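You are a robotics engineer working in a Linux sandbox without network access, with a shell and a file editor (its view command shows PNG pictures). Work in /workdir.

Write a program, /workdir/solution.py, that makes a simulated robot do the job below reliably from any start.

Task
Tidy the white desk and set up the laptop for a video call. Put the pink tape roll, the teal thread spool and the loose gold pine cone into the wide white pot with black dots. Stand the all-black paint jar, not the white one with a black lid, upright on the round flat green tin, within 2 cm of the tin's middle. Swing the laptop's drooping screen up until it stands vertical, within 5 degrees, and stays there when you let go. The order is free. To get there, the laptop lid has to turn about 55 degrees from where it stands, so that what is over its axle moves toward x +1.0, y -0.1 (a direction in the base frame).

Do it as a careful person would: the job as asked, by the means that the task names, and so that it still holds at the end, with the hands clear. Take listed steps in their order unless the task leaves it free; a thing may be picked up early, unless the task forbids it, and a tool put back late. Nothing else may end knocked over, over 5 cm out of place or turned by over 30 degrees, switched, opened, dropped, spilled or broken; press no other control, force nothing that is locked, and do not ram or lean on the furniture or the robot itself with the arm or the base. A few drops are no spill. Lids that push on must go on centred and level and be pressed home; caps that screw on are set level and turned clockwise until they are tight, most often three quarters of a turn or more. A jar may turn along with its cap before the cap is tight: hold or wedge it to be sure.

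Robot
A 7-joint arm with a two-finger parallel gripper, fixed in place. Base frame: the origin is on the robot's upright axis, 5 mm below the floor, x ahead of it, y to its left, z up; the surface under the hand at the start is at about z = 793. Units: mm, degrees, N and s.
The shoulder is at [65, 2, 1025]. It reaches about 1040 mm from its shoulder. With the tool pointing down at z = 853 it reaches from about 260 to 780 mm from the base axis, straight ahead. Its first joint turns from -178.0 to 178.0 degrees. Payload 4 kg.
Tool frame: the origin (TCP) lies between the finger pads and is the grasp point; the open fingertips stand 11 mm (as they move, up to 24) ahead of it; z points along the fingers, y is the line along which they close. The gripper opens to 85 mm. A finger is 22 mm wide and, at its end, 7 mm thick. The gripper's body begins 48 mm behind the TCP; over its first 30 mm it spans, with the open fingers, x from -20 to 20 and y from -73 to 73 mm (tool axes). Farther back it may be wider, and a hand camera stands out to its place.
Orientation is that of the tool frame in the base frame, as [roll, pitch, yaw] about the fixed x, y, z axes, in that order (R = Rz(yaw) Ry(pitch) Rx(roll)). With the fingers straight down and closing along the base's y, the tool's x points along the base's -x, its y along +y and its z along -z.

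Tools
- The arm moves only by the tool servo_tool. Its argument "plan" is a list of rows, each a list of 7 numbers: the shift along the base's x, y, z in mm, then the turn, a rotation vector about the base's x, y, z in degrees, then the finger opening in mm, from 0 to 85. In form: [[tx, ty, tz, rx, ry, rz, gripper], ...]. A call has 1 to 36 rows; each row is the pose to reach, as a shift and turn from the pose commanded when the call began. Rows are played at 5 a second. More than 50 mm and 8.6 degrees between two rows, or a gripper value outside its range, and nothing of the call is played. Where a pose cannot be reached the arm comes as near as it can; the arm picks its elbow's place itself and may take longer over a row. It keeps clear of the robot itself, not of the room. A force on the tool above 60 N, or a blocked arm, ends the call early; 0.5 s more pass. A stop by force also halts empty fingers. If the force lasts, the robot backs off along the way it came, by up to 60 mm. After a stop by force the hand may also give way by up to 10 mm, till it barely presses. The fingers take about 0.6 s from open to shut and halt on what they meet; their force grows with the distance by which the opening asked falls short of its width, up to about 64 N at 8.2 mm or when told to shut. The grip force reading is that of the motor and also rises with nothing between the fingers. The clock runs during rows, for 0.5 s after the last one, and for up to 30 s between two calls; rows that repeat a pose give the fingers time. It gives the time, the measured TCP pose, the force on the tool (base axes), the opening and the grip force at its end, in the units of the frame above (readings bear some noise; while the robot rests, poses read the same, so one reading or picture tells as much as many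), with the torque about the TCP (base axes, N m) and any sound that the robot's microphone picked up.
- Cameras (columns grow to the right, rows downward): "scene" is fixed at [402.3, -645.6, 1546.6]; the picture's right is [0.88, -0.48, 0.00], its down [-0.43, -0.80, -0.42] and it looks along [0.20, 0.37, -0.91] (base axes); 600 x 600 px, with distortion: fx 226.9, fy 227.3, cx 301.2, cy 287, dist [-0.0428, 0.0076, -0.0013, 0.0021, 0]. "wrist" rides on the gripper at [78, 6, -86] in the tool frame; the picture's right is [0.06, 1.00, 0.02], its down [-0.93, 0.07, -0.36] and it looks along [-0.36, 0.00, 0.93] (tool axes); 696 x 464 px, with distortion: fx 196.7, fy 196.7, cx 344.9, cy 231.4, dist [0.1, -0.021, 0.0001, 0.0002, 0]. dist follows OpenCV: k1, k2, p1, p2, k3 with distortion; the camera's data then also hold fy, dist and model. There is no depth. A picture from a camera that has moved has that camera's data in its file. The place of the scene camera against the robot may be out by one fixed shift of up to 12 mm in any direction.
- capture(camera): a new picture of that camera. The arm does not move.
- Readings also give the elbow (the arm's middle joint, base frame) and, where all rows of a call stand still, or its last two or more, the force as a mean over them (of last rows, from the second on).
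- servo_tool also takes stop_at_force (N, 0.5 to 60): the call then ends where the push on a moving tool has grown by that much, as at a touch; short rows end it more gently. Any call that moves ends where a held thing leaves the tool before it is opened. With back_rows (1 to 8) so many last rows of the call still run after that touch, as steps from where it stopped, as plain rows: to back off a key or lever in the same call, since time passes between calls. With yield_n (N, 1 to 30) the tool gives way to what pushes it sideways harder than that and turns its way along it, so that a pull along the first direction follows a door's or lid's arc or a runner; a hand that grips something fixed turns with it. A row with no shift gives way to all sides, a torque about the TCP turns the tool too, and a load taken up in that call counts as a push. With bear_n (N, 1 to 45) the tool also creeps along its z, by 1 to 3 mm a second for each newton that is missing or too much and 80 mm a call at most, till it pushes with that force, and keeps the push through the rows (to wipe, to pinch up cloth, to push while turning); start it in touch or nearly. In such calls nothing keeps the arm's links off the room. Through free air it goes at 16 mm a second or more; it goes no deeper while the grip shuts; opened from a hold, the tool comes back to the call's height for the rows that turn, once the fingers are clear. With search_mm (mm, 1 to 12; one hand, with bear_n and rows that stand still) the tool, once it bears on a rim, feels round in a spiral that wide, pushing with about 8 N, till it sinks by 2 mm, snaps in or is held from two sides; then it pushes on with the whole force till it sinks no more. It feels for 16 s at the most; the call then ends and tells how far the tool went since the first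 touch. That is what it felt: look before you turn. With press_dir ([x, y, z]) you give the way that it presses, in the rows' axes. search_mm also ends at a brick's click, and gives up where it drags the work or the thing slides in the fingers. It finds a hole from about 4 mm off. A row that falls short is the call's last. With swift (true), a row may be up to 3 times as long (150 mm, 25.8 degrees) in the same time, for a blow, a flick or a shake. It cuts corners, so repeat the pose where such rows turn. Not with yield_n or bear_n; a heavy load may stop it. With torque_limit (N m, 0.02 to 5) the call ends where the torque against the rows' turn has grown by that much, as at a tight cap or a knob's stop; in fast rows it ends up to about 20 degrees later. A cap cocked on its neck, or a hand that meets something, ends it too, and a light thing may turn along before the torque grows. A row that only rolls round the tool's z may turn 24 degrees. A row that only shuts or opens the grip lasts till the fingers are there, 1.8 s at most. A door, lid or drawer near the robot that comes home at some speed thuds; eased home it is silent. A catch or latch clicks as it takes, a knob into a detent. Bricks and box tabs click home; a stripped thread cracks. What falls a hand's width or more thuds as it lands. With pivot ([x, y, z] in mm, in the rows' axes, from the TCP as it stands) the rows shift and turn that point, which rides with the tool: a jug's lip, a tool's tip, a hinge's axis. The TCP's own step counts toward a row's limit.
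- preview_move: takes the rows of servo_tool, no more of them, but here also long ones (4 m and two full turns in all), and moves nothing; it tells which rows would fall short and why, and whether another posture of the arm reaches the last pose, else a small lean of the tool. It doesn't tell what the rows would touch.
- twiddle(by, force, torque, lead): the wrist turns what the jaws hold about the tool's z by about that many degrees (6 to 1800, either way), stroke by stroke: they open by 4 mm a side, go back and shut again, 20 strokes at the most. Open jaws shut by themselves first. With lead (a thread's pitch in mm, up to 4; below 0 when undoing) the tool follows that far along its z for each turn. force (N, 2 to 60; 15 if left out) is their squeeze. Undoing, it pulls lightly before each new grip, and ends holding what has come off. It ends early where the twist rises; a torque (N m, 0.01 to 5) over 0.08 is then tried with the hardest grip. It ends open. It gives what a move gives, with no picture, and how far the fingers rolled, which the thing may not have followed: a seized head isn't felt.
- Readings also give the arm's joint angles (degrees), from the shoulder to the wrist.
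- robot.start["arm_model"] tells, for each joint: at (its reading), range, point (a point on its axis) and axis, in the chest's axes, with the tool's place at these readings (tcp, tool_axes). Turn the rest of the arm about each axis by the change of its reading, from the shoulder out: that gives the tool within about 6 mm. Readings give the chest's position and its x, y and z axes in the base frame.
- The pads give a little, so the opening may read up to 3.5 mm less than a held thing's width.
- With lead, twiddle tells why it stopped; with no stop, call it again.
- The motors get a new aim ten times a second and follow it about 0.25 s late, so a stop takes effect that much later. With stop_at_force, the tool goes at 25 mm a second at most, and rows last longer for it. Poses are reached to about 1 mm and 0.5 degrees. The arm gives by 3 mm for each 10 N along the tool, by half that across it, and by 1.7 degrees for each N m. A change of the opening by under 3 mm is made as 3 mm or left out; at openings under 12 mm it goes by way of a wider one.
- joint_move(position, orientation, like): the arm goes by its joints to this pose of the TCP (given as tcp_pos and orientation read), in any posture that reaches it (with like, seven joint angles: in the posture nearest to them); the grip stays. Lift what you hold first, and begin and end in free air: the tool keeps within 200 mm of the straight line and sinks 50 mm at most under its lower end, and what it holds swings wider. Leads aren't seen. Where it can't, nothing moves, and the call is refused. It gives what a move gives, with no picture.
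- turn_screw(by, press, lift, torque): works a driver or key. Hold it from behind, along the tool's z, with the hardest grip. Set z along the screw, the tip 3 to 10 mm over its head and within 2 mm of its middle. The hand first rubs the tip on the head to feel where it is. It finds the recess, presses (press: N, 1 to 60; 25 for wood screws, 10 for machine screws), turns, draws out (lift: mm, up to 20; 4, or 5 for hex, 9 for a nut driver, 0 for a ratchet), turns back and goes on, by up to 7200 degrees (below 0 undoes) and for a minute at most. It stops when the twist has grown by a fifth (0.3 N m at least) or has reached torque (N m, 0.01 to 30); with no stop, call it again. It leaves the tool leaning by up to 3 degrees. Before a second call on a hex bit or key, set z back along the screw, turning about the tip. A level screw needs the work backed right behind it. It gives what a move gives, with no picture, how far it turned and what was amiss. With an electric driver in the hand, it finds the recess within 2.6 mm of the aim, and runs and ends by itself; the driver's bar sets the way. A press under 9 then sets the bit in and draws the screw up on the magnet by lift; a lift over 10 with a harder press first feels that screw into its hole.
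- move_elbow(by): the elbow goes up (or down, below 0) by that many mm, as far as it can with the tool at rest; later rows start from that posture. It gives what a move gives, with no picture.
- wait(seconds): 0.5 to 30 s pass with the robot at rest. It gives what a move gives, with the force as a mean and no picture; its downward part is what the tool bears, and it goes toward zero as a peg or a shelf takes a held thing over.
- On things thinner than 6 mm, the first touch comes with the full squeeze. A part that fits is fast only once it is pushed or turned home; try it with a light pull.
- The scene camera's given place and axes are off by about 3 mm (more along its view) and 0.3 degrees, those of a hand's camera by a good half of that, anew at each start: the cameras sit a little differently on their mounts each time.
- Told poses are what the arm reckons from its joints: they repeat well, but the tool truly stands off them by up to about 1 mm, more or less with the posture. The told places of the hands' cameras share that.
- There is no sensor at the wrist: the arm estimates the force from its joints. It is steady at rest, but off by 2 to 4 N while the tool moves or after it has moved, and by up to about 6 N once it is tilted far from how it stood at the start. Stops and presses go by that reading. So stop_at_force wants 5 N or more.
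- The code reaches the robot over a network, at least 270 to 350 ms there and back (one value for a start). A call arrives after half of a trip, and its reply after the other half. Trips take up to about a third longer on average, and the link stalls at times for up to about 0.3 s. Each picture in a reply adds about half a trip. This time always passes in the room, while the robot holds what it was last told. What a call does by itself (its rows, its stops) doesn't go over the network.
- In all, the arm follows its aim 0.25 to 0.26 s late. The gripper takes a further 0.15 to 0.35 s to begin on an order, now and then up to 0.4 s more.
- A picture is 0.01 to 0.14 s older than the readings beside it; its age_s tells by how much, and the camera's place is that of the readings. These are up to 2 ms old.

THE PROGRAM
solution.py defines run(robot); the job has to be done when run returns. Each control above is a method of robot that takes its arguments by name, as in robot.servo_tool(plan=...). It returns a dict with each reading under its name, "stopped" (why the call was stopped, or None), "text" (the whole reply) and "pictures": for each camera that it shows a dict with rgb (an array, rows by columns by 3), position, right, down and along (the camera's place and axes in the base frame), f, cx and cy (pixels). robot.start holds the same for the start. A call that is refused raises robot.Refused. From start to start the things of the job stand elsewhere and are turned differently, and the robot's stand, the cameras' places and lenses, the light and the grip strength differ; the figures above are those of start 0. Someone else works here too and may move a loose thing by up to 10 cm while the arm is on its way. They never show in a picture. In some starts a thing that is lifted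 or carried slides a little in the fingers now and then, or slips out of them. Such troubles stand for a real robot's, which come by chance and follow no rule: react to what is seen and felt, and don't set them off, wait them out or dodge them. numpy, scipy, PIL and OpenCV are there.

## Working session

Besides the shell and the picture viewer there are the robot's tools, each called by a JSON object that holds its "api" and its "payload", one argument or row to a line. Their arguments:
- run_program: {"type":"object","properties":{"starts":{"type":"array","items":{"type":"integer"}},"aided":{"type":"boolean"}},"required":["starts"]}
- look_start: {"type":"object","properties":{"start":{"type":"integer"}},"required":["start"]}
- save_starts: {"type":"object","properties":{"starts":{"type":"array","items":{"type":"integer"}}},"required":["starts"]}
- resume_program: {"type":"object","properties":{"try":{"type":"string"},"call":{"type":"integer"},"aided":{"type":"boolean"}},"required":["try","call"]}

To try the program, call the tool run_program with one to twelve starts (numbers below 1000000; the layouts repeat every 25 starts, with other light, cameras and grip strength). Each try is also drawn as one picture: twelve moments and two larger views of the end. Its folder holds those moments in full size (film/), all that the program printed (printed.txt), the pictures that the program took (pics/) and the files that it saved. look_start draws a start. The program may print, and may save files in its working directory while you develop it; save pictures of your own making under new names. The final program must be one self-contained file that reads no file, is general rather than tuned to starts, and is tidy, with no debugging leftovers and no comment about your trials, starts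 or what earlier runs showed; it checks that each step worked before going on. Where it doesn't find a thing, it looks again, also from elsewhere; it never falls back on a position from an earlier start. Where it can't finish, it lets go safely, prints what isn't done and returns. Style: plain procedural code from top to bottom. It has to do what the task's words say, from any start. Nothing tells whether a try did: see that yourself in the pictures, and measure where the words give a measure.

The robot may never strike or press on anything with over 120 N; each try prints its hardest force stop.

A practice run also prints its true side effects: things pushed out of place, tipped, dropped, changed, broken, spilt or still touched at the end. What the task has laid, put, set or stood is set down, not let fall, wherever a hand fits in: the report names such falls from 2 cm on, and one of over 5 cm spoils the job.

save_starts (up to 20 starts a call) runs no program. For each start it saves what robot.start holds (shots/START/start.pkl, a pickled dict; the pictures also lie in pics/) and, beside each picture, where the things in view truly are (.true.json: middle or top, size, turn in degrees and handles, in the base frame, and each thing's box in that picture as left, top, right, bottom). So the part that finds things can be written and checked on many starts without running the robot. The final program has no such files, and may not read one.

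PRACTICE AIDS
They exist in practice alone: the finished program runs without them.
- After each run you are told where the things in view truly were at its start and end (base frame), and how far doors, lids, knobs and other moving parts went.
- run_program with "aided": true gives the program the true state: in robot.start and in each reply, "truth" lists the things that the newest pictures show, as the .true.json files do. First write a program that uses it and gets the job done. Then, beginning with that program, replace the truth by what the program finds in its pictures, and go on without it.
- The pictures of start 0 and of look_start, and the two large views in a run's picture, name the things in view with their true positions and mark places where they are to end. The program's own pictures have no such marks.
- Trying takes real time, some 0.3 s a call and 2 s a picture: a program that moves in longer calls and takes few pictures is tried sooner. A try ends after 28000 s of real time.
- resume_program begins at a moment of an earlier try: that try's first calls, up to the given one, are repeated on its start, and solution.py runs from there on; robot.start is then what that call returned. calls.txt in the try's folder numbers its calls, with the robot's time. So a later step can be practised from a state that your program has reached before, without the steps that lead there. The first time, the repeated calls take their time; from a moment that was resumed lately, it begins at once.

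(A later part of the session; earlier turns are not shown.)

```bash
cd /workdir && cat src/50_things* src/60_looking*
```

```text
# ---------------------------------------------------------------- finding the other things

def size(job, kind):
    """The height and radius of a thing that stands upright."""
    return SHAPES[kind][-1][1] * job["scale"], max(tier[2] for tier in SHAPES[kind]) * job["scale"]


def upright(thing):
    return thing["axis"][2] > 0.5


def on_desk(job, points):
    """Points in the base frame; given in desk axes from under the hinge, x and y at nominal size."""
    home = job["home"]
    return np.multiply(points, [job["scale"], job["scale"], 1]) @ home["axes"] + [*home["hinge"][:2], job["desk"]]


def pass_cylinder(starts, rays, axis, bottom, top):
    """How far from an axis the rays are where they enter, where they come nearest and where they leave.

    Only the stretch between two heights along the axis counts."""
    height, climb = starts @ axis, rays @ axis + 1e-9
    first, last = np.sort([(bottom - height) / climb, (top - height) / climb], axis=0)
    square, mixed = dot(rays, rays) - climb ** 2, dot(rays, starts) - climb * height
    nearest = np.clip(-mixed / (square + 1e-6), first, last)
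    return [np.sqrt(np.abs(dot(starts, starts) - height ** 2 + travel * (2 * mixed + travel * square)))
            for travel in (first, nearest, last)]


def likeness(job, views, kind, middles, axis, probes):
    """How well a thing at each of these places matches its tint in the views; 1 at best."""
    height, width = size(job, kind)
    border = 4 + width / 4
    marks = np.linspace(-1, 1, probes) * (np.hypot(height / 2, width) + border)
    pattern, blur = lattice(marks, marks), (marks[1] - marks[0]) / 2
    found, expected = 0, 0.01 * len(pattern)
    for view in views:
        sight = (middles - view["eye"])[:, None]
        across = unit(np.cross(sight, view["axes"][1]))
        rays = sight + pattern[:, :1] * across + pattern[:, 1:] * np.cross(unit(sight), across)
        nearest = pass_cylinder(-sight, rays, axis, -height / 2 - border, height / 2 + border)[1]
        around, tinted = ramp(nearest - width - border, blur, -blur), 0
        for bottom, top, radius in np.multiply(SHAPES[kind], job["scale"]):
            first, nearest, last = pass_cylinder(-sight, rays, axis, bottom - height / 2, top - height / 2)
            tinted = np.maximum(tinted, ramp(nearest - radius, blur, -blur))
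        if kind == "tape":
            tinted *= ramp(np.maximum(first, last) - TAPE_HOLE * job["scale"], -blur, blur)
        elif kind in ("spool", "pot"):
            tinted *= ramp(first - radius, -blur, blur)
        pixels = project(view, view["eye"] + rays)
        free = sample(view["free"], pixels)
        if kind == "tin":
            free *= 1 - sample(view["tints"]["jar"], pixels)
        found = found + dot(free * sample(view["tints"][kind], pixels), 2 * tinted - around)
        expected = expected + dot(0.85 * free + 0.15, tinted)
    return found / expected


def resting_places(job, kind, points):
    """The points, put on what lies under them (desk, laptop or tin), without those where a thing can't be."""
    laptop, things = job["laptop"], job["things"]
    local = (points - laptop["hinge"]) @ laptop["axes"].T / job["scale"]
    beside = np.maximum(np.abs(local[:, 0] + BASE[1] / 2) - BASE[1] / 2, np.abs(local[:, 1]) - BASE[2])
    heights = np.where(beside < 0, laptop["hinge"][2] + BASE[4], job["desk"])
    possible = (beside > 25) | (kind in SMALL_THINGS)
    if kind != "tin" and "tin" in things:
        beside = norm((points - things["tin"]["middle"])[:, :2]) - size(job, "tin")[1]
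        heights[beside < 0] += size(job, "tin")[0]
        possible &= np.abs(beside) > 12
    return np.column_stack([points[:, :2], heights])[possible]


def spot(job, views, kind, points):
    """The best match for a thing that stands or lies at one of these points: its middle, axis and score."""
    height, radius = size(job, kind)
    places = resting_places(job, kind, points)
    best, poses = {"score": 0}, [(UP, height / 2, 1)]
    if kind != "pot":
        hints = [sample(cv2.blur(view["tints"][kind], (31, 31)) * view["free"], project(view, places + UP * height / 2))
                 for view in views]
        places = places[np.sum(np.array(hints) > 0.01, axis=0) >= min(len(views), 2)]
    if kind in CARRIED_THINGS:
        poses += [(level(yaw), radius, 0.9) for yaw in range(0, 360 if kind == "jar" else 180, 20)]
    for axis, rise, odds in poses if len(places) else ():
        middles = places + UP * rise
        scores = likeness(job, views, kind, middles, axis, 9)
        for step in (3, 1):
            middles = middles[np.argmax(scores)] + step * lattice(range(-2, 3), range(-2, 3), [0])
            scores = odds * likeness(job, views, kind, middles, axis, 35)
        if scores.max() > best["score"]:
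            best = {"middle": middles[np.argmax(scores)], "axis": axis, "score": scores.max()}
    return best

# ---------------------------------------------------------------- looking

def look(job):
    """A new view from the wrist, with the hand and what it holds masked out."""
    half, tips = job["reply"]["finger_gap"] / 2, fingertips(job["reply"]["finger_gap"])
    boxes = [[(-23, -78, -90), (23, 78, -44)]]
    for side in (-1, 1):
        boxes.append([(-14, side * (half - 3), -44), (14, side * (half + 14), tips + 3)])
        boxes.append([(-22, side * (half - 3), -60), (22, side * (half + 36), tips - 40)])
    if job["held"]:
        reach = size(job, job["held"]["kind"])[1] + 4
        boxes.append([(-reach, -reach, -40), (reach, reach, job["held"]["hang"] + 4)])
    return prepare(job["robot"].capture(camera="wrist")["pictures"]["wrist"], job["tcp"], job["tool"], boxes)


def look_from(job, eye, target):
    sight = target - eye
    tool = hand(heading_of(sight), atan2(norm(sight[:2]), -sight[2]) - job["squint"])
    job["gap"] = OPEN
    travel(job, eye - tool @ job["camera"], tool)
    return look(job)


def look_over(job, names):
    return [look_from(job, *on_desk(job, np.add(VIEWPOINTS[name], job["aside"]))) for name in names]


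def take_as_home(job, laptop):
    """Notes where the laptop first stood; that gives the desk's axes and height and the scale of things."""
    job["home"] = job["laptop"] = laptop
    job["scale"], job["desk"] = laptop["scale"], laptop["hinge"][2] - HINGE_HEIGHT * laptop["scale"]


def find_laptop(job):
    """Looks for the laptop from high above, then measures it from all the viewpoints."""
    views = [prepare(job["robot"].start["pictures"]["scene"]), look(job)]
    for heading in (0, 35, -35):
        eye, target = SHOULDER + 320 * level(heading) + 375 * UP, SHOULDER + 580 * level(heading) - 175 * UP
        take_posture(job, eye - hand(heading, 30) @ job["camera"], hand(heading, 30))
        views.append(look_from(job, eye, target))
        laptop, seen = fit_laptop(views[1:], spot_laptop([views[0], views[-1]]), [30, 30, 30, 8, 0.05, 5])
        if seen > 0.4:
            take_as_home(job, laptop)
            laptop, seen = fit_laptop(views[-1:] + look_over(job, VIEWPOINTS), [laptop["numbers"]],
                                      [30, 30, 30, 8, 0.05, 10], (20, 16, 12, 8, 5, 3, 2))
            if seen > 0.55:
                take_as_home(job, laptop)
                return
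    raise RuntimeError("the laptop wasn't found")


def measure_laptop(job, views):
    """Takes the laptop's place, and then the exact angle of its lid; gives whether it could."""
    last = job["laptop"]
    guesses = [[*(last["hinge"] + slide * last["axes"][0]), last["yaw"], last["scale"], angle]
               for slide, angle in lattice(range(-32, 33, 16), np.arange(last["angle"] - 7, 101, 7))]
    laptop, _ = fit_laptop(views, guesses, [25, 15, 1, 4, 0.003, 8])
    guesses = [[*laptop["numbers"][:5], angle] for angle in np.arange(26, 104, 1.5)]
    laptop, seen = fit_laptop(views, guesses, [8, 8, 1, 2, 0.003, 2], (3, 2))
    if seen > 0.5:
        job["laptop"] = laptop
    return seen > 0.5


def find(job, kind, *searches):
    """Notes where a thing is, or forgets it if none of the searches (views and points) shows it."""
    job["things"].pop(kind, None)
    thing = max((spot(job, views, kind, points) for views, points in searches), key=lambda match: match["score"])
    if thing["score"] > LEAST_LIKENESS[kind] * (1.3 if kind in job["potted"] else 1):
        job["things"][kind] = thing
    return kind in job["things"]


def fit_rings(job, views, kind):
    """Finds the exact place of an upright thing from its round edges; gives the share of them that was seen."""
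    heights, radii = np.repeat(RINGS[kind], 48, axis=0).T[:, :, None] * job["scale"]
    outward = level(7.5 * np.arange(len(radii)))

    def outline(numbers, _eye):
        points = numbers[:3] + numbers[3] * radii * outward + (heights - size(job, kind)[0] / 2) * UP
        return points, np.cross(UP, outward), outward, np.ones(len(points))

    thing = job["things"][kind]
    fits = [fit_outline(views, "colour", outline, [*(thing["middle"] + shift), 1], [8, 8, 1, 0.01], (8, 5, 3, 2))
            for shift in lattice([-6, 0, 6], [-6, 0, 6], [0])]
    numbers, seen = max(fits, key=lambda fit: fit[1])
    if seen > LEAST_RING_SHARE[kind]:
        job["things"][kind] = dict(thing, middle=numbers[:3])
    return seen


def search_strips(job, kind, strips):
    """Looks for a thing on these strips of the desk, in the views of the last survey."""
    searches = [([job["views"][name] for name in names],
                 on_desk(job, lattice(range(-470, 0, 10), range(first, last, 10), [0])))
                for first, last, names in map(STRIPS.get, strips)]
    if find(job, kind, *searches) and kind in RINGS and upright(job["things"][kind]):
        fit_rings(job, searches[0][0], kind)


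def mask_pot(job):
    """Masks the pot out of the views, so that what lies in it isn't taken for a thing on the desk."""
    rings = np.vstack([radius * level(np.arange(0, 360, 15)) + height * UP for height, radius in RINGS["pot"]])
    for view in job["views"].values():
        pixels = project(view, at_level(job["things"]["pot"]["middle"], job["desk"]) + rings * job["scale"])
        pixels = np.int32(pixels[pixels[:, 0] > UNSEEN])
        if len(pixels):
            cv2.fillConvexPoly(view["free"], cv2.convexHull(pixels), 0)


def apart(job, first, second):
    """The level distance between two things; infinite if one of them wasn't found."""
    things = job["things"]
    return norm((things[first]["middle"] - things[second]["middle"])[:2]) if {first, second} <= set(things) else np.inf


def look_into_pot(job, kinds):
    """Notes which of these things are seen to lie in the pot."""
    pot = job["things"]["pot"]["middle"]
    look_over(job, ["far right"])
    view = look_from(job, pot + 300 * UP - 30 * level(bearing(pot)), pot)
    spots = lattice(range(-70, 71, 2), range(-70, 71, 2), [0])
    pixels = project(view, pot + job["scale"] * spots[norm(spots) < POT_FLOOR_RADIUS])
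    job["potted"] |= {kind for kind in kinds if sample(view["tints"][kind], pixels).mean() > 0.012}
    look_over(job, ["far right"])


def survey(job):
    """Looks over the whole desk and finds everything anew; looks into the pot for what is missing."""
    job["views"] = dict(zip(VIEWPOINTS, look_over(job, VIEWPOINTS)))
    measure_laptop(job, [job["views"]["high right"], job["views"]["high left"]])
    search_strips(job, "pot", ["right"])
    if "pot" in job["things"]:
        mask_pot(job)
    for kind in ("tin", "jar", "white jar") + SMALL_THINGS:
        search_strips(job, kind, STRIPS if kind in SMALL_THINGS else ["left"])
    job["potted"] -= set(job["things"])
    missing = set(SMALL_THINGS) - set(job["things"]) - job["potted"]
    if missing and "pot" in job["things"]:
        look_into_pot(job, missing)


def look_closely(job, kind):
    """Checks from close by that a thing is still where it was seen, and takes its exact place."""
    views, before = [look(job)], job["things"][kind]
    if kind in RINGS and upright(before):
        found = fit_rings(job, views, kind) > LEAST_RING_SHARE[kind]
    else:
        found = find(job, kind, (views, before["middle"] + lattice(range(-20, 21, 5), range(-20, 21, 5), [0])))
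    if not found or norm((job["things"][kind]["middle"] - before["middle"])[:2]) > 18:
        raise RuntimeError(f"the {kind} is no longer where it was seen")
```

```bash
cd /workdir && cat src/80_handling* src/90_main*
```

```text
# ---------------------------------------------------------------- choosing the hand's pose

def hand_points(job, gap):
    """Points on the outside of fingers, wrist and camera, in the tool frame."""
    tips = fingertips(gap)
    x, side, z = lattice([-1, 0, 1], [-1, 1], np.arange(tips, -95, -4)).T
    width = np.interp(z, [-95, -72, tips - 55, tips - 37, tips],
                      [45, 64 + gap / 9, gap / 2 + 33, gap / 2 + 15, gap / 2 + 7])
    fingers = np.column_stack([x * np.where(z > tips - 37, 11, 14), side * width, z])
    angle, z = lattice(range(0, 360, 20), range(-80, -200, -20)).T
    camera = job["camera"] + lattice([-16, 3, 22], [-16, 0, 16], [4, -32])
    return np.vstack([fingers, 42 * level(angle) + z[:, None] * UP, camera])


def clearance(job, points, without):
    """The least distance from these points to the laptop and the known things."""
    laptop, length, half_width = job["laptop"], BASE[1] * job["scale"], BASE[2] * job["scale"]
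    local = (points - laptop["hinge"]) @ laptop["axes"].T
    distances = []
    for angle, under in ((0, HINGE_HEIGHT), (laptop["angle"], 5)):
        turned = local @ turn([0, 1, 0], angle)
        distances.append(norm(turned - np.clip(turned, [-length, -half_width, -under], [0, half_width, 0])))
    for kind, thing in job["things"].items():
        if kind not in without:
            height, radius = size(job, kind)
            along = (points - thing["middle"]) @ thing["axis"]
            across = norm(points - thing["middle"] - along[:, None] * thing["axis"])
            distances.append(np.maximum(across - radius - 2, np.abs(along) - height / 2))
    return np.min(distances)


def clutter(job, points):
    """The share of these points through which no view sees the bare desk."""
    bare = [sample(view["tints"]["desk"], project(view, points)) for view in job["views"].values()]
    return 1 - np.max(bare, axis=0).mean()


def choose_hand(job, point, gap, choices, without):
    """Of these headings and tilts, the one that is clearest of things and of the crowded back of the desk.

    Gives its cost and its tool axes."""
    best, body = (np.inf, None), hand_points(job, gap)
    for heading, tilt in choices:
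        tool = hand(heading, tilt)
        points = point + body @ tool.T
        room = clearance(job, points, without)
        if room > -6 and reachable(point, tool):
            cost = (max(0, 22 - room) ** 2 / 4
                    + 40 * clutter(job, points[body[:, 2] > -30])
                    + 0.2 * max(0, np.max((points - on_desk(job, [-230, 0, 0])) @ job["home"]["axes"][0]))
                    + 0.03 * abs(wrap(heading - bearing(point))) + min(abs(tilt), 15))
            best = min(best, (cost, tool), key=lambda choice: choice[0])
    return best


def plan_grasp(job, kind):
    """How to take a thing. Its hang is the height of the TCP over its foot, its level that in the base frame.

    A jar that lies is taken aslant, so that a quarter turn of the hand stands it up."""
    thing, (height, radius) = job["things"][kind], size(job, kind)
    along = heading_of(thing["axis"])
    if upright(thing):
        ground, choices = thing["middle"][2] - height / 2, lattice(range(0, 360, 10), [0, 15])
        tips = {"tape": 3, "spool": height - 26, "cone": 10, "jar": height - 50}[kind]
    elif kind == "jar":
        ground, tips = thing["middle"][2] - radius, radius - 16
        choices = [(along + 180, 45), (along + 180, 60), (along, -30), (along, -40)]
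    else:
        ground, tips = thing["middle"][2] - radius, max(radius - 13, 3)
        choices = lattice([along, along + 180], [0, 15, 30])
    hang, gap = tips + fingertips(2 * radius), min(2 * radius + (24 if kind == "cone" else 20), OPEN)
    cost, tool = choose_hand(job, at_level(thing["middle"], ground + hang), gap, choices, [kind])
    return {"kind": kind, "cost": cost, "tool": tool, "level": ground + hang, "hang": hang, "gap": gap}


def plan_pot(job, blocked):
    """How to bring the held thing lowest into the pot, away from the blocked spots.

    Gives the tool axes, and the TCP's place from the pot's middle."""
    scale, pot = job["scale"], job["things"]["pot"]["middle"]
    rim, radius = size(job, "pot")[0] / 2, size(job, job["held"]["kind"])[1]
    radii = np.array([POT_FLOOR_RADIUS, POT_MOUTH_RADIUS, POT_MOUTH_RADIUS + 8]) * scale
    sole = radius * level(np.arange(0, 360, 30)) + UP * job["held"]["hang"]
    body = np.vstack([sole, hand_points(job, job["reply"]["finger_gap"] + RELEASE)])
    favourite = bearing(pot) + {"tape": -15, "spool": 45, "cone": -45}[job["held"]["kind"]]
    best = (np.inf, None, None)
    for heading, tilt, ahead in lattice(bearing(pot) + np.arange(-60, 61, 15), range(0, 36, 4), range(-40, 41, 4)):
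        tool = hand(heading, tilt)
        points = ahead * level(heading) + body @ tool.T
        wall = np.interp(norm(points[:, :2]) + 4, radii, [POT_FLOOR * scale - rim, rim, rim + 8])
        offset = ahead * level(heading) + UP * np.max(wall - points[:, 2])
        cost = (offset[2] + tool[2, 2] * job["held"]["hang"] + 0.1 * tilt + 0.05 * abs(heading - favourite)
                + sum(max(0, 40 - norm((offset - other)[:2])) for other in blocked))
        if cost < best[0] and reachable(pot + offset, tool) and reachable(pot + offset + 2 * rim * UP, tool):
            best = (cost, tool, offset)
    if best[1] is None:
        raise RuntimeError("the pot is out of reach")
    return best[1:]


# ---------------------------------------------------------------- handling things

def holding(job):
    return job["reply"]["grip_force"] > 8 and job["reply"]["finger_gap"] > job["gap"] + 1


def check_hold(job):
    if not holding(job):
        raise RuntimeError("it isn't in the fingers")


def pick_up(job, kind):
    """Takes a thing from above, after a last look at it from close by."""
    grasp = plan_grasp(job, kind)
    tool, radius, was_upright = grasp["tool"], size(job, kind)[1], upright(job["things"][kind])
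    retreat = tool[:, 2] / tool[2, 2] * max(job["desk"] + 155 - grasp["level"], 75)
    hover = at_level(job["things"][kind]["middle"], grasp["level"]) + retreat
    travel(job, hover + 70 * UP, tool)
    move(job, hover, tool)
    look_closely(job, kind)
    point = at_level(job["things"][kind]["middle"], grasp["level"])
    job["gap"] = grasp["gap"]
    move(job, point + retreat, tool)
    if grasp["hang"] < fingertips(2 * radius) + 6:
        if not 1.5 < feel(job, point - 16 * UP) < 21:
            raise RuntimeError("the fingers didn't find the ground beside it")
        move(job, at_level(point, job["tcp"][2] - fingertips(job["gap"]) + grasp["hang"]), tool, pace=3)
    elif feel(job, point) > 4:
        raise RuntimeError("the fingers met something on their way down")
    for gap in np.arange(2 * radius - 6, radius / 2, -4):
        set_gap(job, gap)
        if job["reply"]["grip_force"] > 32 or job["reply"]["finger_gap"] > gap + 7:
            break
    check_hold(job)
    job["held"] = dict(grasp, point=job["tcp"])
    move(job, job["tcp"] + 30 * unit(retreat if was_upright else UP), pace=15)
    check_hold(job)


def release(job, wider, height):
    """Opens the fingers by this much and lifts them straight to this height."""
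    job["held"] = None
    set_gap(job, job["reply"]["finger_gap"] + wider)
    glide(job, at_level(job["tcp"], max(height, job["tcp"][2])), job["tool"], 15)


def carry_to_pot(job, tool, height):
    """Carries the held thing low over the laptop's base to where the camera sees the pot's rim."""
    laptop = job["laptop"]
    if (job["tcp"] - laptop["hinge"]) @ laptop["axes"][1] > 0:
        tops = [thing["middle"][2] + size(job, kind)[0] / 2 for kind, thing in job["things"].items() if kind != "pot"]
        low = max(laptop["hinge"][2], *tops) + job["held"]["hang"] + 22
        before = max(BASE[1] * job["scale"] - 70, LID[1] * job["scale"] * cos(laptop["angle"]) + 130)
        move(job, at_level(job["tcp"], low), pace=25)
        move(job, at_level(by_lid(laptop, 0, before, 0), low), hand(laptop["yaw"] - 30), pace=30)
    else:
        move(job, at_level(job["tcp"], height), pace=25)
    move(job, at_level(job["things"]["pot"]["middle"] - 75 * level(heading_of(tool[:, 0])), height), tool, pace=30)


def put_in_pot(job, kind):
    """Lowers a thing into the pot as far as the hand fits; tries another spot if it meets something."""
    pick_up(job, kind)
    height, blocked = job["desk"] + job["held"]["hang"] + size(job, "pot")[0] + 30, []
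    carry_to_pot(job, plan_pot(job, blocked)[0], height)
    look_closely(job, "pot")
    pot = job["things"]["pot"]["middle"]
    for _ in range(3):
        tool, offset = plan_pot(job, blocked)
        move(job, at_level(job["tcp"], height), pace=20)
        move(job, at_level(pot + offset, height), tool, pace=20)
        check_hold(job)
        short = feel(job, pot + offset)
        check_hold(job)
        if short < 30:
            break
        blocked.append(offset)
    if job["tcp"][2] > height - 65:
        raise RuntimeError("it didn't go into the pot")
    if short > 2:
        move(job, job["tcp"] + 4 * UP)
    release(job, RELEASE, height + 20)
    set_gap(job, OPEN)
    job["potted"].add(kind)


def stand_jar_on_tin(job):
    jar = job["things"]["jar"]
    pick_up(job, "jar")
    up = jar["axis"] @ job["held"]["tool"]
    rise = UP * (size(job, "tin")[0] / 2 + (job["held"]["hang"] if upright(jar) else size(job, "jar")[0] / 2))
    point = job["things"]["tin"]["middle"] + rise
    tool = choose_hand(job, point, OPEN, lattice(range(0, 360, 10), [atan2(up[0], -up[2])]), ["jar", "tin"])[1]
    if tool is None:
        raise RuntimeError("the tin is out of reach")
    move(job, at_level(job["tcp"], point[2] + 40), pace=20)
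    move(job, at_level(point - 25 * tool[:, 0] - 50 * tool[:, 2], point[2] + 40), tool, pace=20)
    look_closely(job, "tin")
    point = job["things"]["tin"]["middle"] + rise
    move(job, point + 30 * UP, tool, pace=10)
    if feel(job, point - 12 * UP) < 2:
        raise RuntimeError("it found nothing to stand on")
    release(job, 18, point[2] + 110)


def let_go(job):
    """Puts back what the hand still holds and lifts the hand clear."""
    held = job["held"]
    if held and holding(job):
        height = job["desk"] + size(job, "pot")[0] + held["hang"] + 20
        glide(job, at_level(job["tcp"], height), job["tool"], 20)
        glide(job, at_level(held["point"], height), held["tool"], 30)
        feel(job, at_level(job["tcp"], held["point"][2] - 10))
    release(job, RELEASE, job["desk"] + 230)

# ---------------------------------------------------------------- the job

def open_steps(job):
    """The steps that the last survey shows to be undone."""
    steps = [] if job["laptop"] and abs(job["laptop"]["angle"] - 90) < 4.3 else ["screen"]
    steps += [kind for kind in SMALL_THINGS if kind not in job["potted"]]
    return steps if apart(job, "jar", "tin") < 14 and upright(job["things"]["jar"]) else steps + ["jar"]


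def effort(job, step):
    """What speaks against doing this step next; infinite if it can't be done."""
    if job["tries"].count(step) >= (3 if step == "screen" else 6):
        return np.inf
    if step == "screen":
        return -1
    if not {step, "tin" if step == "jar" else "pot"} <= set(job["things"]):
        return np.inf
    return plan_grasp(job, step)["cost"] + 30 * CARRIED_THINGS.index(step) + 20 * job["tries"].count(step)


def next_step(job):
    """The easiest of the open steps, or None if none can be done."""
    least, step = min([(effort(job, step), step) for step in open_steps(job)], default=(np.inf, None))
    return step if least < np.inf else None


def attempt(job, step):
    job["tries"].append(step)
    try:
        if step == "screen":
            raise_screen(job)
        elif step == "jar":
            stand_jar_on_tin(job)
        else:
            put_in_pot(job, step)
    except (RuntimeError, job["robot"].Refused) as trouble:
        print(f"Trouble with the {step}: {trouble}")
        let_go(job)


def tidy(job):
    """Does step after step, each checked by a survey. When no step is left to try, it looks from elsewhere."""
    asides = list(ASIDES[1:])
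    while open_steps(job):
        step = next_step(job)
        if step:
            attempt(job, step)
        elif asides:
            job["aside"] = asides.pop(0)
        else:
            return
        survey(job)


def run(robot):
    job = {"robot": robot, "gap": OPEN, "held": None, "laptop": None, "aside": ASIDES[0],
           "things": {}, "potted": set(), "tries": [], "strokes": []}
    note(job, robot.start)
    camera = robot.start["pictures"]["wrist"]
    job["camera"], along = (camera["position"] - job["tcp"]) @ job["tool"], camera["along"] @ job["tool"]
    job["squint"] = (atan2(along[0], along[2]) + atan2(0.92 * camera["cy"], camera["fy"]) - 33) / 2
    try:
        find_laptop(job)
        tidy(job)
    except (RuntimeError, robot.Refused) as trouble:
        print(f"Gave up: {trouble}")
    steps = open_steps(job)
    print("Not done: " + ", ".join(steps) if steps else "All done.")
```

```bash
cd /workdir && cat src/70_lid* src/40_laptop*
```

```text
# ---------------------------------------------------------------- raising the screen

def by_lid(laptop, angle, radius, before):
    """The point this far from the hinge and this far before the screen, for a lid at this angle."""
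    local = np.array([-radius * cos(angle) - before * sin(angle), 0, radius * sin(angle) - before * cos(angle)])
    return laptop["hinge"] + local @ laptop["axes"]


def laptop_shift(job):
    """How far the laptop has slid, in desk axes."""
    return job["home"]["axes"] @ (by_lid(job["laptop"], 0, 140, 0) - by_lid(job["home"], 0, 140, 0))


def push_lid(job, goal):
    """Pushes the top of the lid along its arc with the fingertips; gives whether a light push was enough."""
    laptop, radius = job["laptop"], LID[1] * job["scale"] - 14
    angle, tool = laptop["angle"], hand(laptop["yaw"] + 15, 60)
    tip = tool @ [11, 0, fingertips(0)]
    job["gap"] = 0
    travel(job, by_lid(laptop, angle, radius + 60, 16) - tip, tool)
    follow(job, [(by_lid(laptop, angle, radius + out, before) - tip, tool)
                 for out, before in ((40, 22), (20, 22), (0, 19), (0, 14))])
    arc = [(by_lid(laptop, step, radius, 3.5) - tip, tool) for step in np.linspace(angle - 1, goal, 12)]
    stopped = follow(job, arc, stop_at_force=9)
    back, _, height = laptop["axes"] @ (job["tcp"] + tip - laptop["hinge"])
    follow(job, [(by_lid(laptop, atan2(height, -back), radius + out, before) - tip, tool)
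                 for out, before in ((0, 5), (0, 10), (0, 16), (0, 22), (20, 24), (40, 24), (60, 24), (80, 24))])
    return not stopped


def lever_pitch(angle, foot, clearance=0):
    """The hand's pitch at which the camera's housing is this clear of the lid, with the fingertips on the base."""
    length, offset = HOUSING_LEVER
    return angle + asin((foot * sin(angle) - clearance) / np.hypot(length, offset)) - atan2(offset, length)


def lever_pose(tips, direction, pitch, twist, lean=0):
    tool = turn(level(direction + 90), pitch - 90) @ turn(level(direction), lean) @ hand(direction + twist)
    return tips - fingertips(0) * tool[:, 2], tool


def lever(job, way, direction, swing, pull):
    """Holds the laptop's base down with the fingertips and swings the hand up about them, which lifts the lid.

    The fingertips pull against the lid's push, unless the laptop already stands far forward."""
    job["gap"] = 0
    travel(job, *way[0], slack=5)
    if follow(job, way[1:]):
        glide(job, *way[0], 15)
        raise RuntimeError("the hand met something on its way under the lid")
    for force in (15, 44):
        play(job, [0 * UP] * 6, bear_n=force, press_dir=[0, 0, -1])
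    back, axle, rows = -level(direction), level(direction + 90), np.arange(1, 31)[:, None]
    pulls = back * pull * ramp(laptop_shift(job)[0], -40, -30) * ramp(rows, 0, 16)
    for shifts, turns in ((pulls, swing * rows / 30), (0 * pulls[:8], -14 * rows[:8] / 8)):
        play(job, shifts, axle * turns, pivot=(fingertips(0) * job["tool"][:, 2]).tolist(),
             bear_n=45, press_dir=(back * sin(22) - UP * cos(22)).tolist())
    play(job, 7 * rows[:6] * UP)
    move(job, job["tcp"] + 60 * UP + 70 * back, pace=20)


def lever_from_front(job):
    """Levers a low lid; the hand slides in under its edge.

    First the wrist lifts that edge. Then the camera's housing takes over, which has to pass under the edge:
    with the fingertips on the palm rest if there is room, else with them farther in, beside the keys."""
    laptop, scale = job["laptop"], job["scale"]
    foot, aside, top = PALM_REST * scale, 100 * scale, LID[1] * scale * level(laptop["angle"]) - [0, 11, 0]
    if top[1] < 164:
        twist, clearance, last_pitch = 130, 60, 172.7 - corner(WRIST_LEVER, foot, LID[1] * scale)
    elif norm(top - [foot, 0, 0]) > 187:
        twist, clearance, last_pitch = 50, 91, lever_pitch(64, foot) + 7
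    else:
        foot, aside = top[0] - np.sqrt(192 ** 2 - top[1] ** 2), BESIDE_KEYS * scale + 6
        twist, clearance, last_pitch = -50, 91, lever_pitch(55, foot) + 7
    tips, edge = laptop["hinge"] + np.array([-foot, aside, 11]) @ laptop["axes"], top - [foot, 0, 0]
    direction = bearing(tips)
    back = -level(direction) / cos(direction - laptop["yaw"])
    pitch, depth = atan2(edge[1], edge[0]) - asin(clearance / norm(edge)), np.sqrt(norm(edge) ** 2 - clearance ** 2)
    way = []
    for part in np.linspace(0, 1, 16):
        now = 88 + (pitch - 88) * part ** 1.5
        out, height, _ = edge + level(now - 90) * (clearance + 15 * (1 - part ** 2)) - level(now) * depth * part
        way.append(lever_pose(tips + back * out + UP * max(height, 0), direction, now, twist))
    lever(job, way, direction, last_pitch - pitch, 8)
    move(job, job["tcp"] + 150 * UP - 20 * level(direction))


def side_pose(job, pitch, back=0, rise=0):
    """The hand's pose with the fingertips over the strip left of the keys and the wrist leaning away from the lamp."""
    laptop = job["laptop"]
    tips = laptop["hinge"] + np.array([-SIDE_FOOT - back, BESIDE_KEYS * job["scale"] + 6, 11 + rise]) @ laptop["axes"]
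    return lever_pose(tips, laptop["yaw"], pitch, 50, np.interp(job["scale"], [0.88, 0.99], [18, 12]))


def lever_from_side(job, last_pitch, pull):
    """Levers a steep lid from beside the keys."""
    pitch = lever_pitch(job["laptop"]["angle"], SIDE_FOOT, 16)
    way = [side_pose(job, pitch, 120 * part, 80 * part) for part in np.linspace(1, 0, 10)]
    lever(job, way, job["laptop"]["yaw"], last_pitch - pitch, pull)


def draw_laptop_near(job, distance):
    """Pinches the lid's edge and draws the laptop square, this far nearer than it first stood.

    A lid too steep to reach along is only hooked; then either the laptop comes or the lid sinks into reach."""
    laptop, home = job["laptop"], job["home"]
    radius, angle = LID[1] * job["scale"] - 14, laptop["angle"]
    above = by_lid(laptop, angle, radius + 70, 0)
    for slant in range(0, 31, 3):
        tool = hand(laptop["yaw"], 90 - angle + slant) @ turn(UP, -90)
        if reachable(above, tool, spare=6):
            break
    job["gap"] = 50 + slant
    travel(job, above, tool, slack=5)
    move(job, by_lid(laptop, angle, radius, 0), tool, pace=15)
    set_gap(job, 2 + 1.5 * slant)
    square = turn(UP, home["yaw"] - laptop["yaw"]) @ tool
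    glide(job, by_lid(home, angle, radius, 0) - distance * home["axes"][0], square, 6)
    set_gap(job, 50 + slant)
    move(job, job["tcp"] - 70 * job["tool"][:, 2], pace=20)


def check_lid(job):
    if not measure_laptop(job, look_over(job, ["high right", "high left"])):
        raise RuntimeError("the laptop can't be made out")
    return job["laptop"]["angle"]


def next_stroke(job):
    """Light pushes, until the hinge resists or the laptop creeps; from then on levering, with the laptop near."""
    angle, slid, strokes = job["laptop"]["angle"], laptop_shift(job)[0], job["strokes"]
    if set(strokes) <= {"push"} and slid < 3.5:
        return "push"
    too_far = slid > 6 or (slid > -18 and not reachable(*side_pose(job, 92, -10)))
    if too_far and angle > 55 and "side" not in strokes and strokes.count("draw") < 3:
        return "draw"
    if slid > 34:
        raise RuntimeError("the laptop would slide out of its place")
    return "front" if angle < 58 else "side"


def raise_screen(job):
    """Raises the lid stroke by stroke, and measures it after each.

    The stiffer the hinge, the more the levering hand lags behind its aim; each stroke allows for the last lag."""
    angle, lag = job["laptop"]["angle"], 8
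    while angle < (86.7 if lag < 15 else 86):
        if len(job["strokes"]) >= 24:
            raise RuntimeError("the lid doesn't come up")
        stroke, last_pitch = next_stroke(job), lever_pitch(88.5, SIDE_FOOT) + lag
        job["strokes"].append(stroke)
        if stroke == "push":
            if push_lid(job, angle + 8 if angle < 79 else 90):
                lag = max(lag - 1, 5)
            else:
                job["strokes"][-1] = "stopped push"
        elif stroke == "draw":
            draw_laptop_near(job, 31)
        elif stroke == "side":
            lever_from_side(job, last_pitch, np.interp(lag, [8, 15], [15, 32]))
        else:
            lever_from_front(job)
        angle = check_lid(job)
        if stroke == "side":
            lag = min(last_pitch - lever_pitch(angle, SIDE_FOOT), 19)

# ---------------------------------------------------------------- finding the laptop

def laptop_from(numbers):
    """The laptop: the middle of its hinge, its yaw, its scale and the angle of its lid."""
    return {"numbers": np.array(numbers), "hinge": np.array(numbers[:3]), "yaw": numbers[3],
            "axes": axes(numbers[3]), "scale": numbers[4], "angle": numbers[5]}


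def plate_outline(eye, angle, scale, plate):
    """The outline, in laptop axes, of a plate that stands out from the hinge at this angle.

    The sides come in the order: far from the hinge, left, right, at the hinge."""
    near, far, half_width, under, over = np.multiply(plate, scale)
    frame = np.array([[-cos(angle), 0, sin(angle)], [0, 1, 0], [sin(angle), 0, cos(angle)]])
    outward = np.repeat([[1.0, 0, 0], [0, 1, 0], [0, -1, 0], [-1, 0, 0]], 24, axis=0)
    tangents = np.cross(UP, outward)
    points = (outward + np.tile(np.linspace(-0.92, 0.92, 24), 4)[:, None] * tangents)
    points = points * [(far - near) / 2, half_width, 0] + [(near + far) / 2, 0, (under + over) / 2]
    to_eye = frame @ eye - points
    points[:, 2] -= (over - under) / 2 * np.tanh(np.sum(to_eye * outward, axis=1) / 10) * np.tanh(to_eye[:, 2] / 10)
    return points @ frame, tangents @ frame, outward @ frame, frame


def laptop_outline(numbers, eye):
    """The outlines of base, lid and lit screen, without the parts where base and lid overlap."""
    laptop = laptop_from(numbers)
    scale, eye = laptop["scale"], laptop["axes"] @ (eye - laptop["hinge"])
    base = plate_outline(eye, 0, scale, BASE)
    lid = plate_outline(eye, laptop["angle"], scale, LID)
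    screen = plate_outline(eye, laptop["angle"], scale, SCREEN)
    shows = []
    for points, frame in ((base[0], lid[3]), (lid[0], base[3])):
        start, rays = frame @ eye, (points - eye) @ frame.T
        travel = -start[2] / (rays[:, 2] + 1e-9)
        hit = (start + rays * travel[:, None]) / scale
        shows.append((travel < 0) | (hit[:, 0] < -10) | (hit[:, 0] > LID[1] + 12) | (np.abs(hit[:, 1]) > LID[2] + 6))
    behind = (lid[3] @ eye)[2]
    shows[0][72:] = False
    shows[1][72:] = behind > 100
    shows.append((behind < -80) & (np.arange(96) >= 24))
    points, tangents = (np.vstack([base[k], lid[k], screen[k]]) @ laptop["axes"] for k in (0, 1))
    outward = np.vstack([base[2], lid[2], -screen[2]]) @ laptop["axes"]
    return points + laptop["hinge"], tangents, outward, np.concatenate(shows)


def spot_laptop(views):
    """Rough guesses of the laptop: wherever two dark plates of its size stand out from their surroundings."""
    inside = lattice([30, 140, 255], [-175, -60, 60, 175])
    beside = lattice([30, 140, 255], [-245, 245])
    ahead = lattice([325], [-175, -60, 60, 175])
    base, lid = np.array([[-1, 0, 0], [0, 1, 0]]), np.array([[-cos(DROOP), 0, sin(DROOP)], [0, 1, 0]])
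    dark = np.vstack([inside @ base, inside @ lid])
    light = np.vstack([beside @ base, beside @ lid, ahead @ base, (ahead + [40, 0]) @ base, (ahead - [365, 0]) @ base])
    probes, guesses, scores = np.vstack([dark, light]), [], []
    for yaw, scale in lattice(range(-72, 73, 6), np.arange(0.86, 1.1, 0.055)):
        hinges = lattice(range(400, 1001, 22), range(-700, 701, 22), [(DESK_HEIGHT + HINGE_HEIGHT) * scale])
        score = 0
        for view in views:
            pixels = project(view, hinges[:, None] + scale * probes @ axes(yaw))
            votes = np.clip((sample(view["shade"], pixels) - 0.47) / 0.12, -1, 1) * sample(view["free"], pixels)
            score = score + votes[:, len(dark):].mean(axis=1) - votes[:, :len(dark)].mean(axis=1)
        guesses.append([*hinges[np.argmax(score)], yaw, scale, DROOP])
        scores.append(score.max())
    return [guesses[k] for k in np.argsort(scores)[::-1][:8]]


def fit_laptop(views, guesses, slack, reaches=(12, 8, 5, 3, 2)):
    """The best fit from these guesses, and the share of its outline that was seen."""
    fits = [fit_outline(views, "shade", laptop_outline, guess, slack, reaches) for guess in guesses]
    numbers, seen = max(fits, key=lambda fit: fit[1])
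    return laptop_from(numbers), seen
```

View /workdir/runs/062_start415/snap.png

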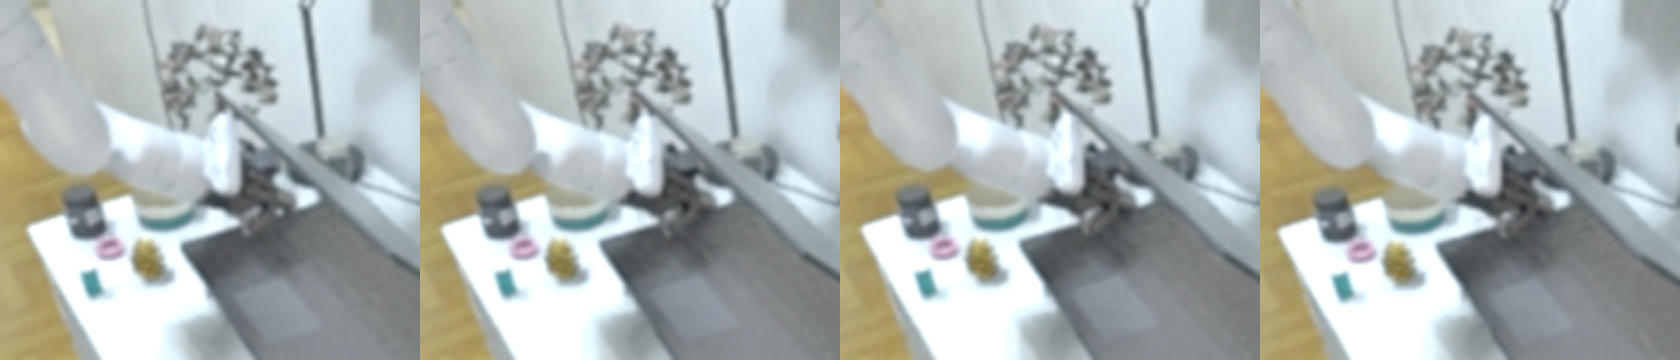

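```bash
cd /workdir && cat dbg.py lib.py sv.py t33.py res.py ed.py seg.sh; ls runs | tail -40
```

```text
# ======== debug layer
import pickle as _pk, sys as _sys, traceback as _tb
np.set_printoptions(suppress=True, precision=1, linewidth=200)
_D = {"views": [], "T": [], "log": open("log.txt", "w"), "calls": 0}
_N = {'tape':'paper tape roll','spool':'thread spool','cone':'pine cone','jar':'chalk paint pot','white jar':'chalk paint pot','tin':'wax tin','pot':'polka dot pot'}
def _log(*a, show=False):
    print(*a, file=_D["log"], flush=True)
    if show: print(*a)
def _i(v): return np.round(v).astype(int).tolist()
def _true(kind, near):
    L = [t for t in _D["T"] if t["name"] == _N[kind]]
    return min(L[::-1][:6], key=lambda t: norm(np.array(t["centre"]) - near) // 60) if L else None
def _wrap(name, after):
    f = globals()[name]
    def g(*a, **k):
        r = f(*a, **k); after(r, *a, **k); return r
    globals()[name] = g
class _Robot:
    def __init__(s, r): s.r = r; s.start = r.start; s.Refused = r.Refused
    def __getattr__(s, n):
        def call(**k):
            _D["calls"] += 1
            who = "<".join(f.name for f in _tb.extract_stack()[-2::-1] if f.name not in ("g", "play", "<listcomp>", "follow", "glide", "look_from", "look_over", "raise_screen")).split("<run")[0].split("<tidy")[0].split("<attempt")[0]
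            try: r = getattr(s.r, n)(**k)
            except s.Refused as e: _D["calls"] -= 1; _log("   REFUSED", n, who, str(e)[:150]); raise
            T = [t for t in r.get("truth") or [] if isinstance(t, dict)]
            _D["T"] += T; _D["last"] = T
            if "tcp_pos" in r: _log("  ", _D["calls"], n[0], who, "t%.0f" % r["t"], _i(r["tcp_pos"]), _i(r["ft_force"]), r["finger_gap"], r["grip_force"], _i(r["joint angles"]), (r["stopped"] or "")[:70], r.get("sound", ""))
            if r.get("stopped") and "as was asked" not in r["stopped"] and not (who.startswith("lever") and "blocked (hand on" in r["stopped"]): print("STOP", _D["calls"], who, r["stopped"][:70])
            return r
        return call
def _prep(v, picture, tcp=None, tool=None, boxes=()):
    p = dict(picture); p["rgb"] = cv2.imencode(".png", np.ascontiguousarray(p["rgb"]))[1]; v["n"] = len(_D["views"])
    j = _D["job"]; _D["views"].append(dict(picture=p, tcp=tcp, tool=tool, boxes=boxes, truth=_D.get("last"), call=_D["calls"], job=_pk.loads(_pk.dumps({k: x for k, x in j.items() if k not in ("robot", "reply", "views")})), who=[f.name for f in _tb.extract_stack()]))
def _note(r, job, reply): _D["job"] = job
def _lap(r, job, *a):
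    L = [t for t in _D["T"] if t["name"] == "laptop lid"]; l = job["laptop"]
    s = "lid %.1f %s" % (l["angle"], _i(laptop_shift(job)[:2]))
    _D.setdefault("lids", []).append(_D.pop("stroke", "") + s[3:])
    if L: s += " err %.1f %s" % (l["angle"] - L[-1]["now"], _i(l["hinge"] - L[-1]["pivot"]))
    _log(s)
def _err(kind, m):
    t = _true(kind, m); return "" if t is None else "err %s tilt %s" % (_i(m - t["centre"]), t["tilt"])
def _spot(r, job, views, kind, *a, **k):
    _log("spot", kind, [v["n"] for v in views], "%.2f" % r["score"], *((_i(r["middle"]), r["axis"].round(1), _err(kind, r["middle"])) if "middle" in r else ()))
def _rings(r, job, views, kind, *a): _log("rings", kind, [v["n"] for v in views], "%.2f" % r, _i(job["things"][kind]["middle"]), _err(kind, job["things"][kind]["middle"]))
_wrap("prepare", _prep); _wrap("note", _note); _wrap("measure_laptop", _lap); _wrap("take_as_home", _lap); _wrap("spot", _spot); _wrap("fit_rings", _rings)
_wrap("plan_grasp", lambda r, job, kind: _log("grasp", kind, "%.0f" % r["cost"]))
_wrap("plan_pot", lambda r, job, b: _log("pot plan", _i(lean_and_heading(job["things"]["pot"]["middle"], r[0])), _i(r[1])))
for _n, _c in (("push_lid", "p"), ("lever_from_front", "F"), ("lever_from_side", "S"), ("draw_laptop_near", "D")):
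    _wrap(_n, lambda r, *a, _c=_c, **k: _D.update(stroke=_c))
_run = run
def run(robot):
    try: _run(_Robot(robot))
    finally:
        print(";".join(x for x in _D.get("lids", []) if x[0] != " ").replace(", ", ","), _D["job"]["tries"])
        _pk.dump(_D["views"], open("dump.pkl", "wb"))
import glob
for _f in sorted(glob.glob('/workdir/src/*.py')): exec(compile(open(_f).read(),_f,'exec'))
import dev,pickle,time
from dev import grid,bgr
np.set_printoptions(suppress=True,precision=1,linewidth=200)
def load(s,keys=None):
    V=dev.views(s); c=V['start']; st=dev.start(s%25); R0=Rotation.from_euler('xyz',st['orientation'],degrees=True).as_matrix()
    A0=np.array([c['right'],c['down'],c['along']])@R0; e0=np.array([79,0,-83.])
    out={'truth':V['truth']}
    for k,c in V.items():
        if k=='truth' or (keys and k not in keys and k!='first'): continue
        if k=='scene': out[k]=prepare(c); continue
        R=np.array([c['right'],c['down'],c['along']]).T@A0; out[k]=prepare(c,c['position']-R@e0,R,[[(-22,-80,-90),(22,80,-40)],[(-15,33,-45),(15,64,14)],[(-15,-64,-45),(15,-33,14)]])
    return out
def true_lap(V,k='first'):
    lid=V[k].get('lid') or [t for t in V['truth'] if t['name']=='laptop lid'][0]; lap=[t for t in V['truth'] if t['name']=='laptop'][0]
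    return np.array([*lid['pivot'],atan2(-lid['axis'][0],lid['axis'][1]),lap['size'][0]/420,lid['now']])
def draw(view,pts,col=(0,0,255),im=None,z=2):
    if im is None: im=cv2.resize(np.uint8(np.clip(bgr(view)*(200/np.percentile(view['rgb'],95)),0,255)),None,fx=z,fy=z,interpolation=cv2.INTER_CUBIC)
    for u,v in project(view,pts): cv2.circle(im,(int(round(((u+.5)*z-.5)*4)),int(round(((v+.5)*z-.5)*4))),4,col,-1,cv2.LINE_AA,2)
    return im
NAMES={'tape':'paper tape roll','spool':'thread spool','cone':'pine cone','jar':'chalk paint pot','tin':'wax tin','pot':'polka dot pot'}
def true_thing(V,n):
    o=true_lap(V)
    return min([t for t in V['truth'] if t['name']==NAMES[n]],key=lambda t:norm(axes(o[3])@(t['centre']-o[:3])-[-400,400,-70]))
def dump(name):
    return pickle.load(open(sorted(glob.glob(f'/workdir/runs/*{name}/dump.pkl'))[-1],'rb'))
def raw(d): return dict(d['picture'],rgb=cv2.imdecode(d['picture']['rgb'],1))
def view_of(d): return prepare(raw(d),d['tcp'],d['tool'],d['boxes'])
# sv.py run tint views... : shows views with a tint
from lib import *
import sys
ims=[]
for a in sys.argv[1:]:
    n,kind,*ks=a.split(':'); D=dump(n)
    for k in ks:
        v=view_of(D[int(k)]); im=np.float32(bgr(v)); im*=220/np.percentile(im,97); im*=(0.6+0.4*v['free'][...,None])
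        if kind: t=v['tints'][kind][...,None]*0.55; im=im*(1-t)+t*[0,0,255]
        im=np.uint8(np.clip(im,0,255)); cv2.putText(im,n[-3:]+' '+k,(5,20),0,.6,(0,255,255),2); ims.append(im)
grid(ims,2,'v/a.png')
# replays the first and last survey of each dump with the present code
from lib import *
import sys
from multiprocessing import Pool
def one(f):
    D=pickle.load(open(f,'rb')); ks=[i for i,d in enumerate(D) if 'survey' in d['who'] and 'look_into_pot' not in d['who']]
    if len(ks)<10: return
    out=f.split('/')[1][2:].replace('_start',':')
    for grp in (ks[:5],ks[-5:]):
        J=D[grp[0]]['job']; J['views']=dict(zip(VIEWPOINTS,[view_of(D[k]) for k in grp])); S={}
        import lib
        def sp(job,views,kind,points,f=spot):
            r=f(job,views,kind,points); S[kind]=max(S.get(kind,0),r['score']); return r
        lib.spot=sp
        search_strips(J,'pot',['right'])
        if 'pot' in J['things']: mask_pot(J)
        for kind in ("tin","jar","white jar")+SMALL_THINGS: search_strips(J,kind,STRIPS if kind in SMALL_THINGS else ['left'])
        out+=' | '+' '.join('%2d'%(100*S[k]) for k in S)
    return out+' %.0f'%apart(J,'jar','tin')
print('pot tin jar wj tape spool cone')
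for o in Pool(4).map(one,sorted(glob.glob('runs/%s*/dump.pkl'%(sys.argv[1:] or [''])[0]))):
    if o: print(o)
# res.py run call "code": builds a solution.py that restores the job at that call and runs the code
from lib import *
import sys,os
D=dump(sys.argv[1]); call=int(sys.argv[2]); J=[d for d in D if d['call']<=call][-1]['job']; J.setdefault('strokes',[])
open('xr.py','w').write(f'''
import pickle
def run(robot):
    job=pickle.loads({pickle.dumps(J)!r}); job["robot"]=robot; note(job,robot.start)
    '''+sys.argv[3].replace('\n','\n    ')+'\n')
os.system('./build.sh exh.py xr.py dbg.py')
def sub(f,a,b):
    f='/workdir/'+f; s=open(f).read(); assert s.count(a)==1,(f,a,s.count(a)); open(f,'w').write(s.replace(a,b))
#!/bin/bash
# seg.sh run first last
awk -v a=$2 -v b=$3 '$1+0>=a&&$1+0<=b{f=1} $1+0>b{exit} f' $(ls -d runs/*$1 | tail -1)/log.txt | sed -E 's/<put_in_pot//; s/<stand_jar_on_tin//; s/lever_from_//' | cut -c1-${4:-160}
038_start254
039_start254
040_start254
041_start254
042_start254
043_start254
044_start254
045_start254
046_start254
047_start254
048_start254
049_start254
050_start254
051_start251
051_start254
051_start260
051_start271
051_start305
051_start308
053_start305
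054_start406
054_start407
054_start412
054_start413
054_start414
054_start415
054_start416
054_start417
054_start418
054_start419
054_start422
054_start423
055_start415
056_start415
057_start412
058_start407
059_start415
060_start412
061_start415
062_start415
```

```bash
cd /workdir && time python t33.py 05 2>&1 | tail -30; cat t31.py; ls runs | head -80 | tr '\n' ' '; nproc
```

```text
pot tin jar wj tape spool cone
1:251 | 26 86 70 63 79 49 76 | 26 66 82 68 14 12 26 6
1:254 | 32 84 77 75 72 40 78 | 33 60 79 74  0  8 22 2
1:260 | 54 83 65 81 76 51 81 | 56 56 81 81 20  5 12 1
1:271 | 52 83 57 81 76 50 82 | 53 60 86 78  0 15 21 2
1:305 | 47 83 66 76 70 51 81 | 34 60 76 63  0 17 30 6
1:308 | 49 85 72 75 77 58 79 | 49 62 83 74  0 11 25 2
4:406 | 49 81 36 75 74 51 81 | 38 81 68 62  0 12 26 143
4:407 | 32 79 71 70 70 43 81 | 31 81 34 55  0 16 28 inf
4:412 | 53 82 77 81 80 52 83 | 46 57 77 79  0 12 19 4
4:413 | 50 85 76 82 75 52 79 | 45 63 85 81  0  9 27 0
4:414 | 52 80 80 81 79 57 81 | 50 54 81 78  0  9 24 3
4:415 | 46 76 60 76 71 43 77 |  3 54 79 73 20 42 20 0
4:416 | 60 82 67 77 69 45 75 | 61 54 79 77  0 10 16 1
4:417 | 52 85 66 81 77 39 80 | 47 64 82 80  0 12 27 3
4:418 | 53 77 69 77 70 48 79 | 54 51 78 72  0  8 19 3
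4:419 | 48 80 64 81 74 46 78 | 56 55 83 80  0 10 17 2
4:422 | 38 79 70 76 70 49 76 | 45 58 84 73 14 16 20 6
4:423 | 45 82 66 64 69 36 74 | 50 59 77 62  0 10 28 1
from lib import *
import json,os
def chans(v):
    white = np.median(v["colour"][v["shade"] * v["free"] > 0.75], axis=0)
    r,g,b = np.moveaxis(balance(v) + 0.04, 2, 0)
    return np.float32(np.dstack([np.log(r/g),np.log(g/b),(r+g+b)/3]))
S={}
for s in sorted(map(int,os.listdir('shots'))):
    st=dev.start(s); R=Rotation.from_euler('xyz',st['orientation'],degrees=True).as_matrix()
    v=prepare(st['pictures']['wrist'],np.array(st['tcp_pos']),R,[[(-22,-80,-90),(22,80,-40)],[(-15,33,-45),(15,64,14)],[(-15,-64,-45),(15,-33,14)]]); C=chans(v)
    T=json.load(open(f'shots/{s}/pics/000_wrist.true.json'))['things']
    lid=[t for t in dev.truth(s) if t['name']=='laptop lid'][0]; A=axes(atan2(-lid['axis'][0],lid['axis'][1]))
    for t in [t for t in T if 'size' in t]:
        c=np.array(t['centre']); h=t['size'][2]; r=t['size'][0]/2; to=heading_of(v['eye']-c); ring=level(np.arange(0,360,20)); side=level(to+np.arange(-40,41,10))
        steep=int(norm((v['eye']-c)[:2])>150)
        Q={'wax tin':[('tintop',c+UP*h/2+np.vstack([k*r*ring for k in(.3,.5,.75)]))]+steep*[('tinside',c-UP*h/5+r*.98*side)],
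           'paper tape roll':[('tape',c+UP*h/2+.82*r*ring)],'pine cone':[('cone',c+np.vstack([k*ring for k in(3,8,14)]))],
           'thread spool':steep*[('spool',c+r*side*.8)],'chalk paint pot':int((A@(c-lid['pivot']))[0]<-180)*[('jartop',c+UP*h/2+10*ring)]}.get(t['name'],[])
        for n,P in Q:
            px=project(v,P)
            if sample(v['free'],px).min()>.5: S.setdefault(n,[]).append([*np.median(sample(C,px),axis=0),s])
np.set_printoptions(precision=2)
for n,a in S.items():
    a=np.array(a); print(n,len(a))
    for k,l in enumerate('RYL'):
        o=np.argsort(a[:,k]); print('  ',l,a[o[:4],k],'%.2f'%np.median(a[:,k]),a[o[-4:],k],a[o[[0,1,-2,-1]],3].astype(int))
003_start2 004_start26 005_start100 005_start103 006_start100 006_start110 007_start100 007_start5 007_start8 008_start0 008_start100 008_start25 008_start50 009_start1 009_start10 009_start100 009_start2 009_start25 009_start3 009_start4 009_start6 009_start7 009_start9 010_start25 010_start6 011_start5 012_start0 012_start2 012_start25 013_start10 013_start25 014_start100 014_start5 015_start100 015_start6 016_start100 017_start100 017_start6 018_start100 018_start6 019_start0 020_start100 020_start25 020_start6 021_start100 021_start25 022_start100 022_start25 022_start6 023_start100 023_start25 023_start6 024_start201 024_start203 024_start205 024_start210 025_start204 025_start208 025_start211 025_start215 025_start220 025_start228 026_start204 026_start228 027_start211 027_start228 028_start211 028_start228 029_start250 029_start255 029_start260 029_start270 030_start251 030_start252 030_start253 030_start254 030_start258 030_start259 030_start271 030_start274 2
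real	2m44.489s
user	5m12.056s
sys	0m2.542s
```

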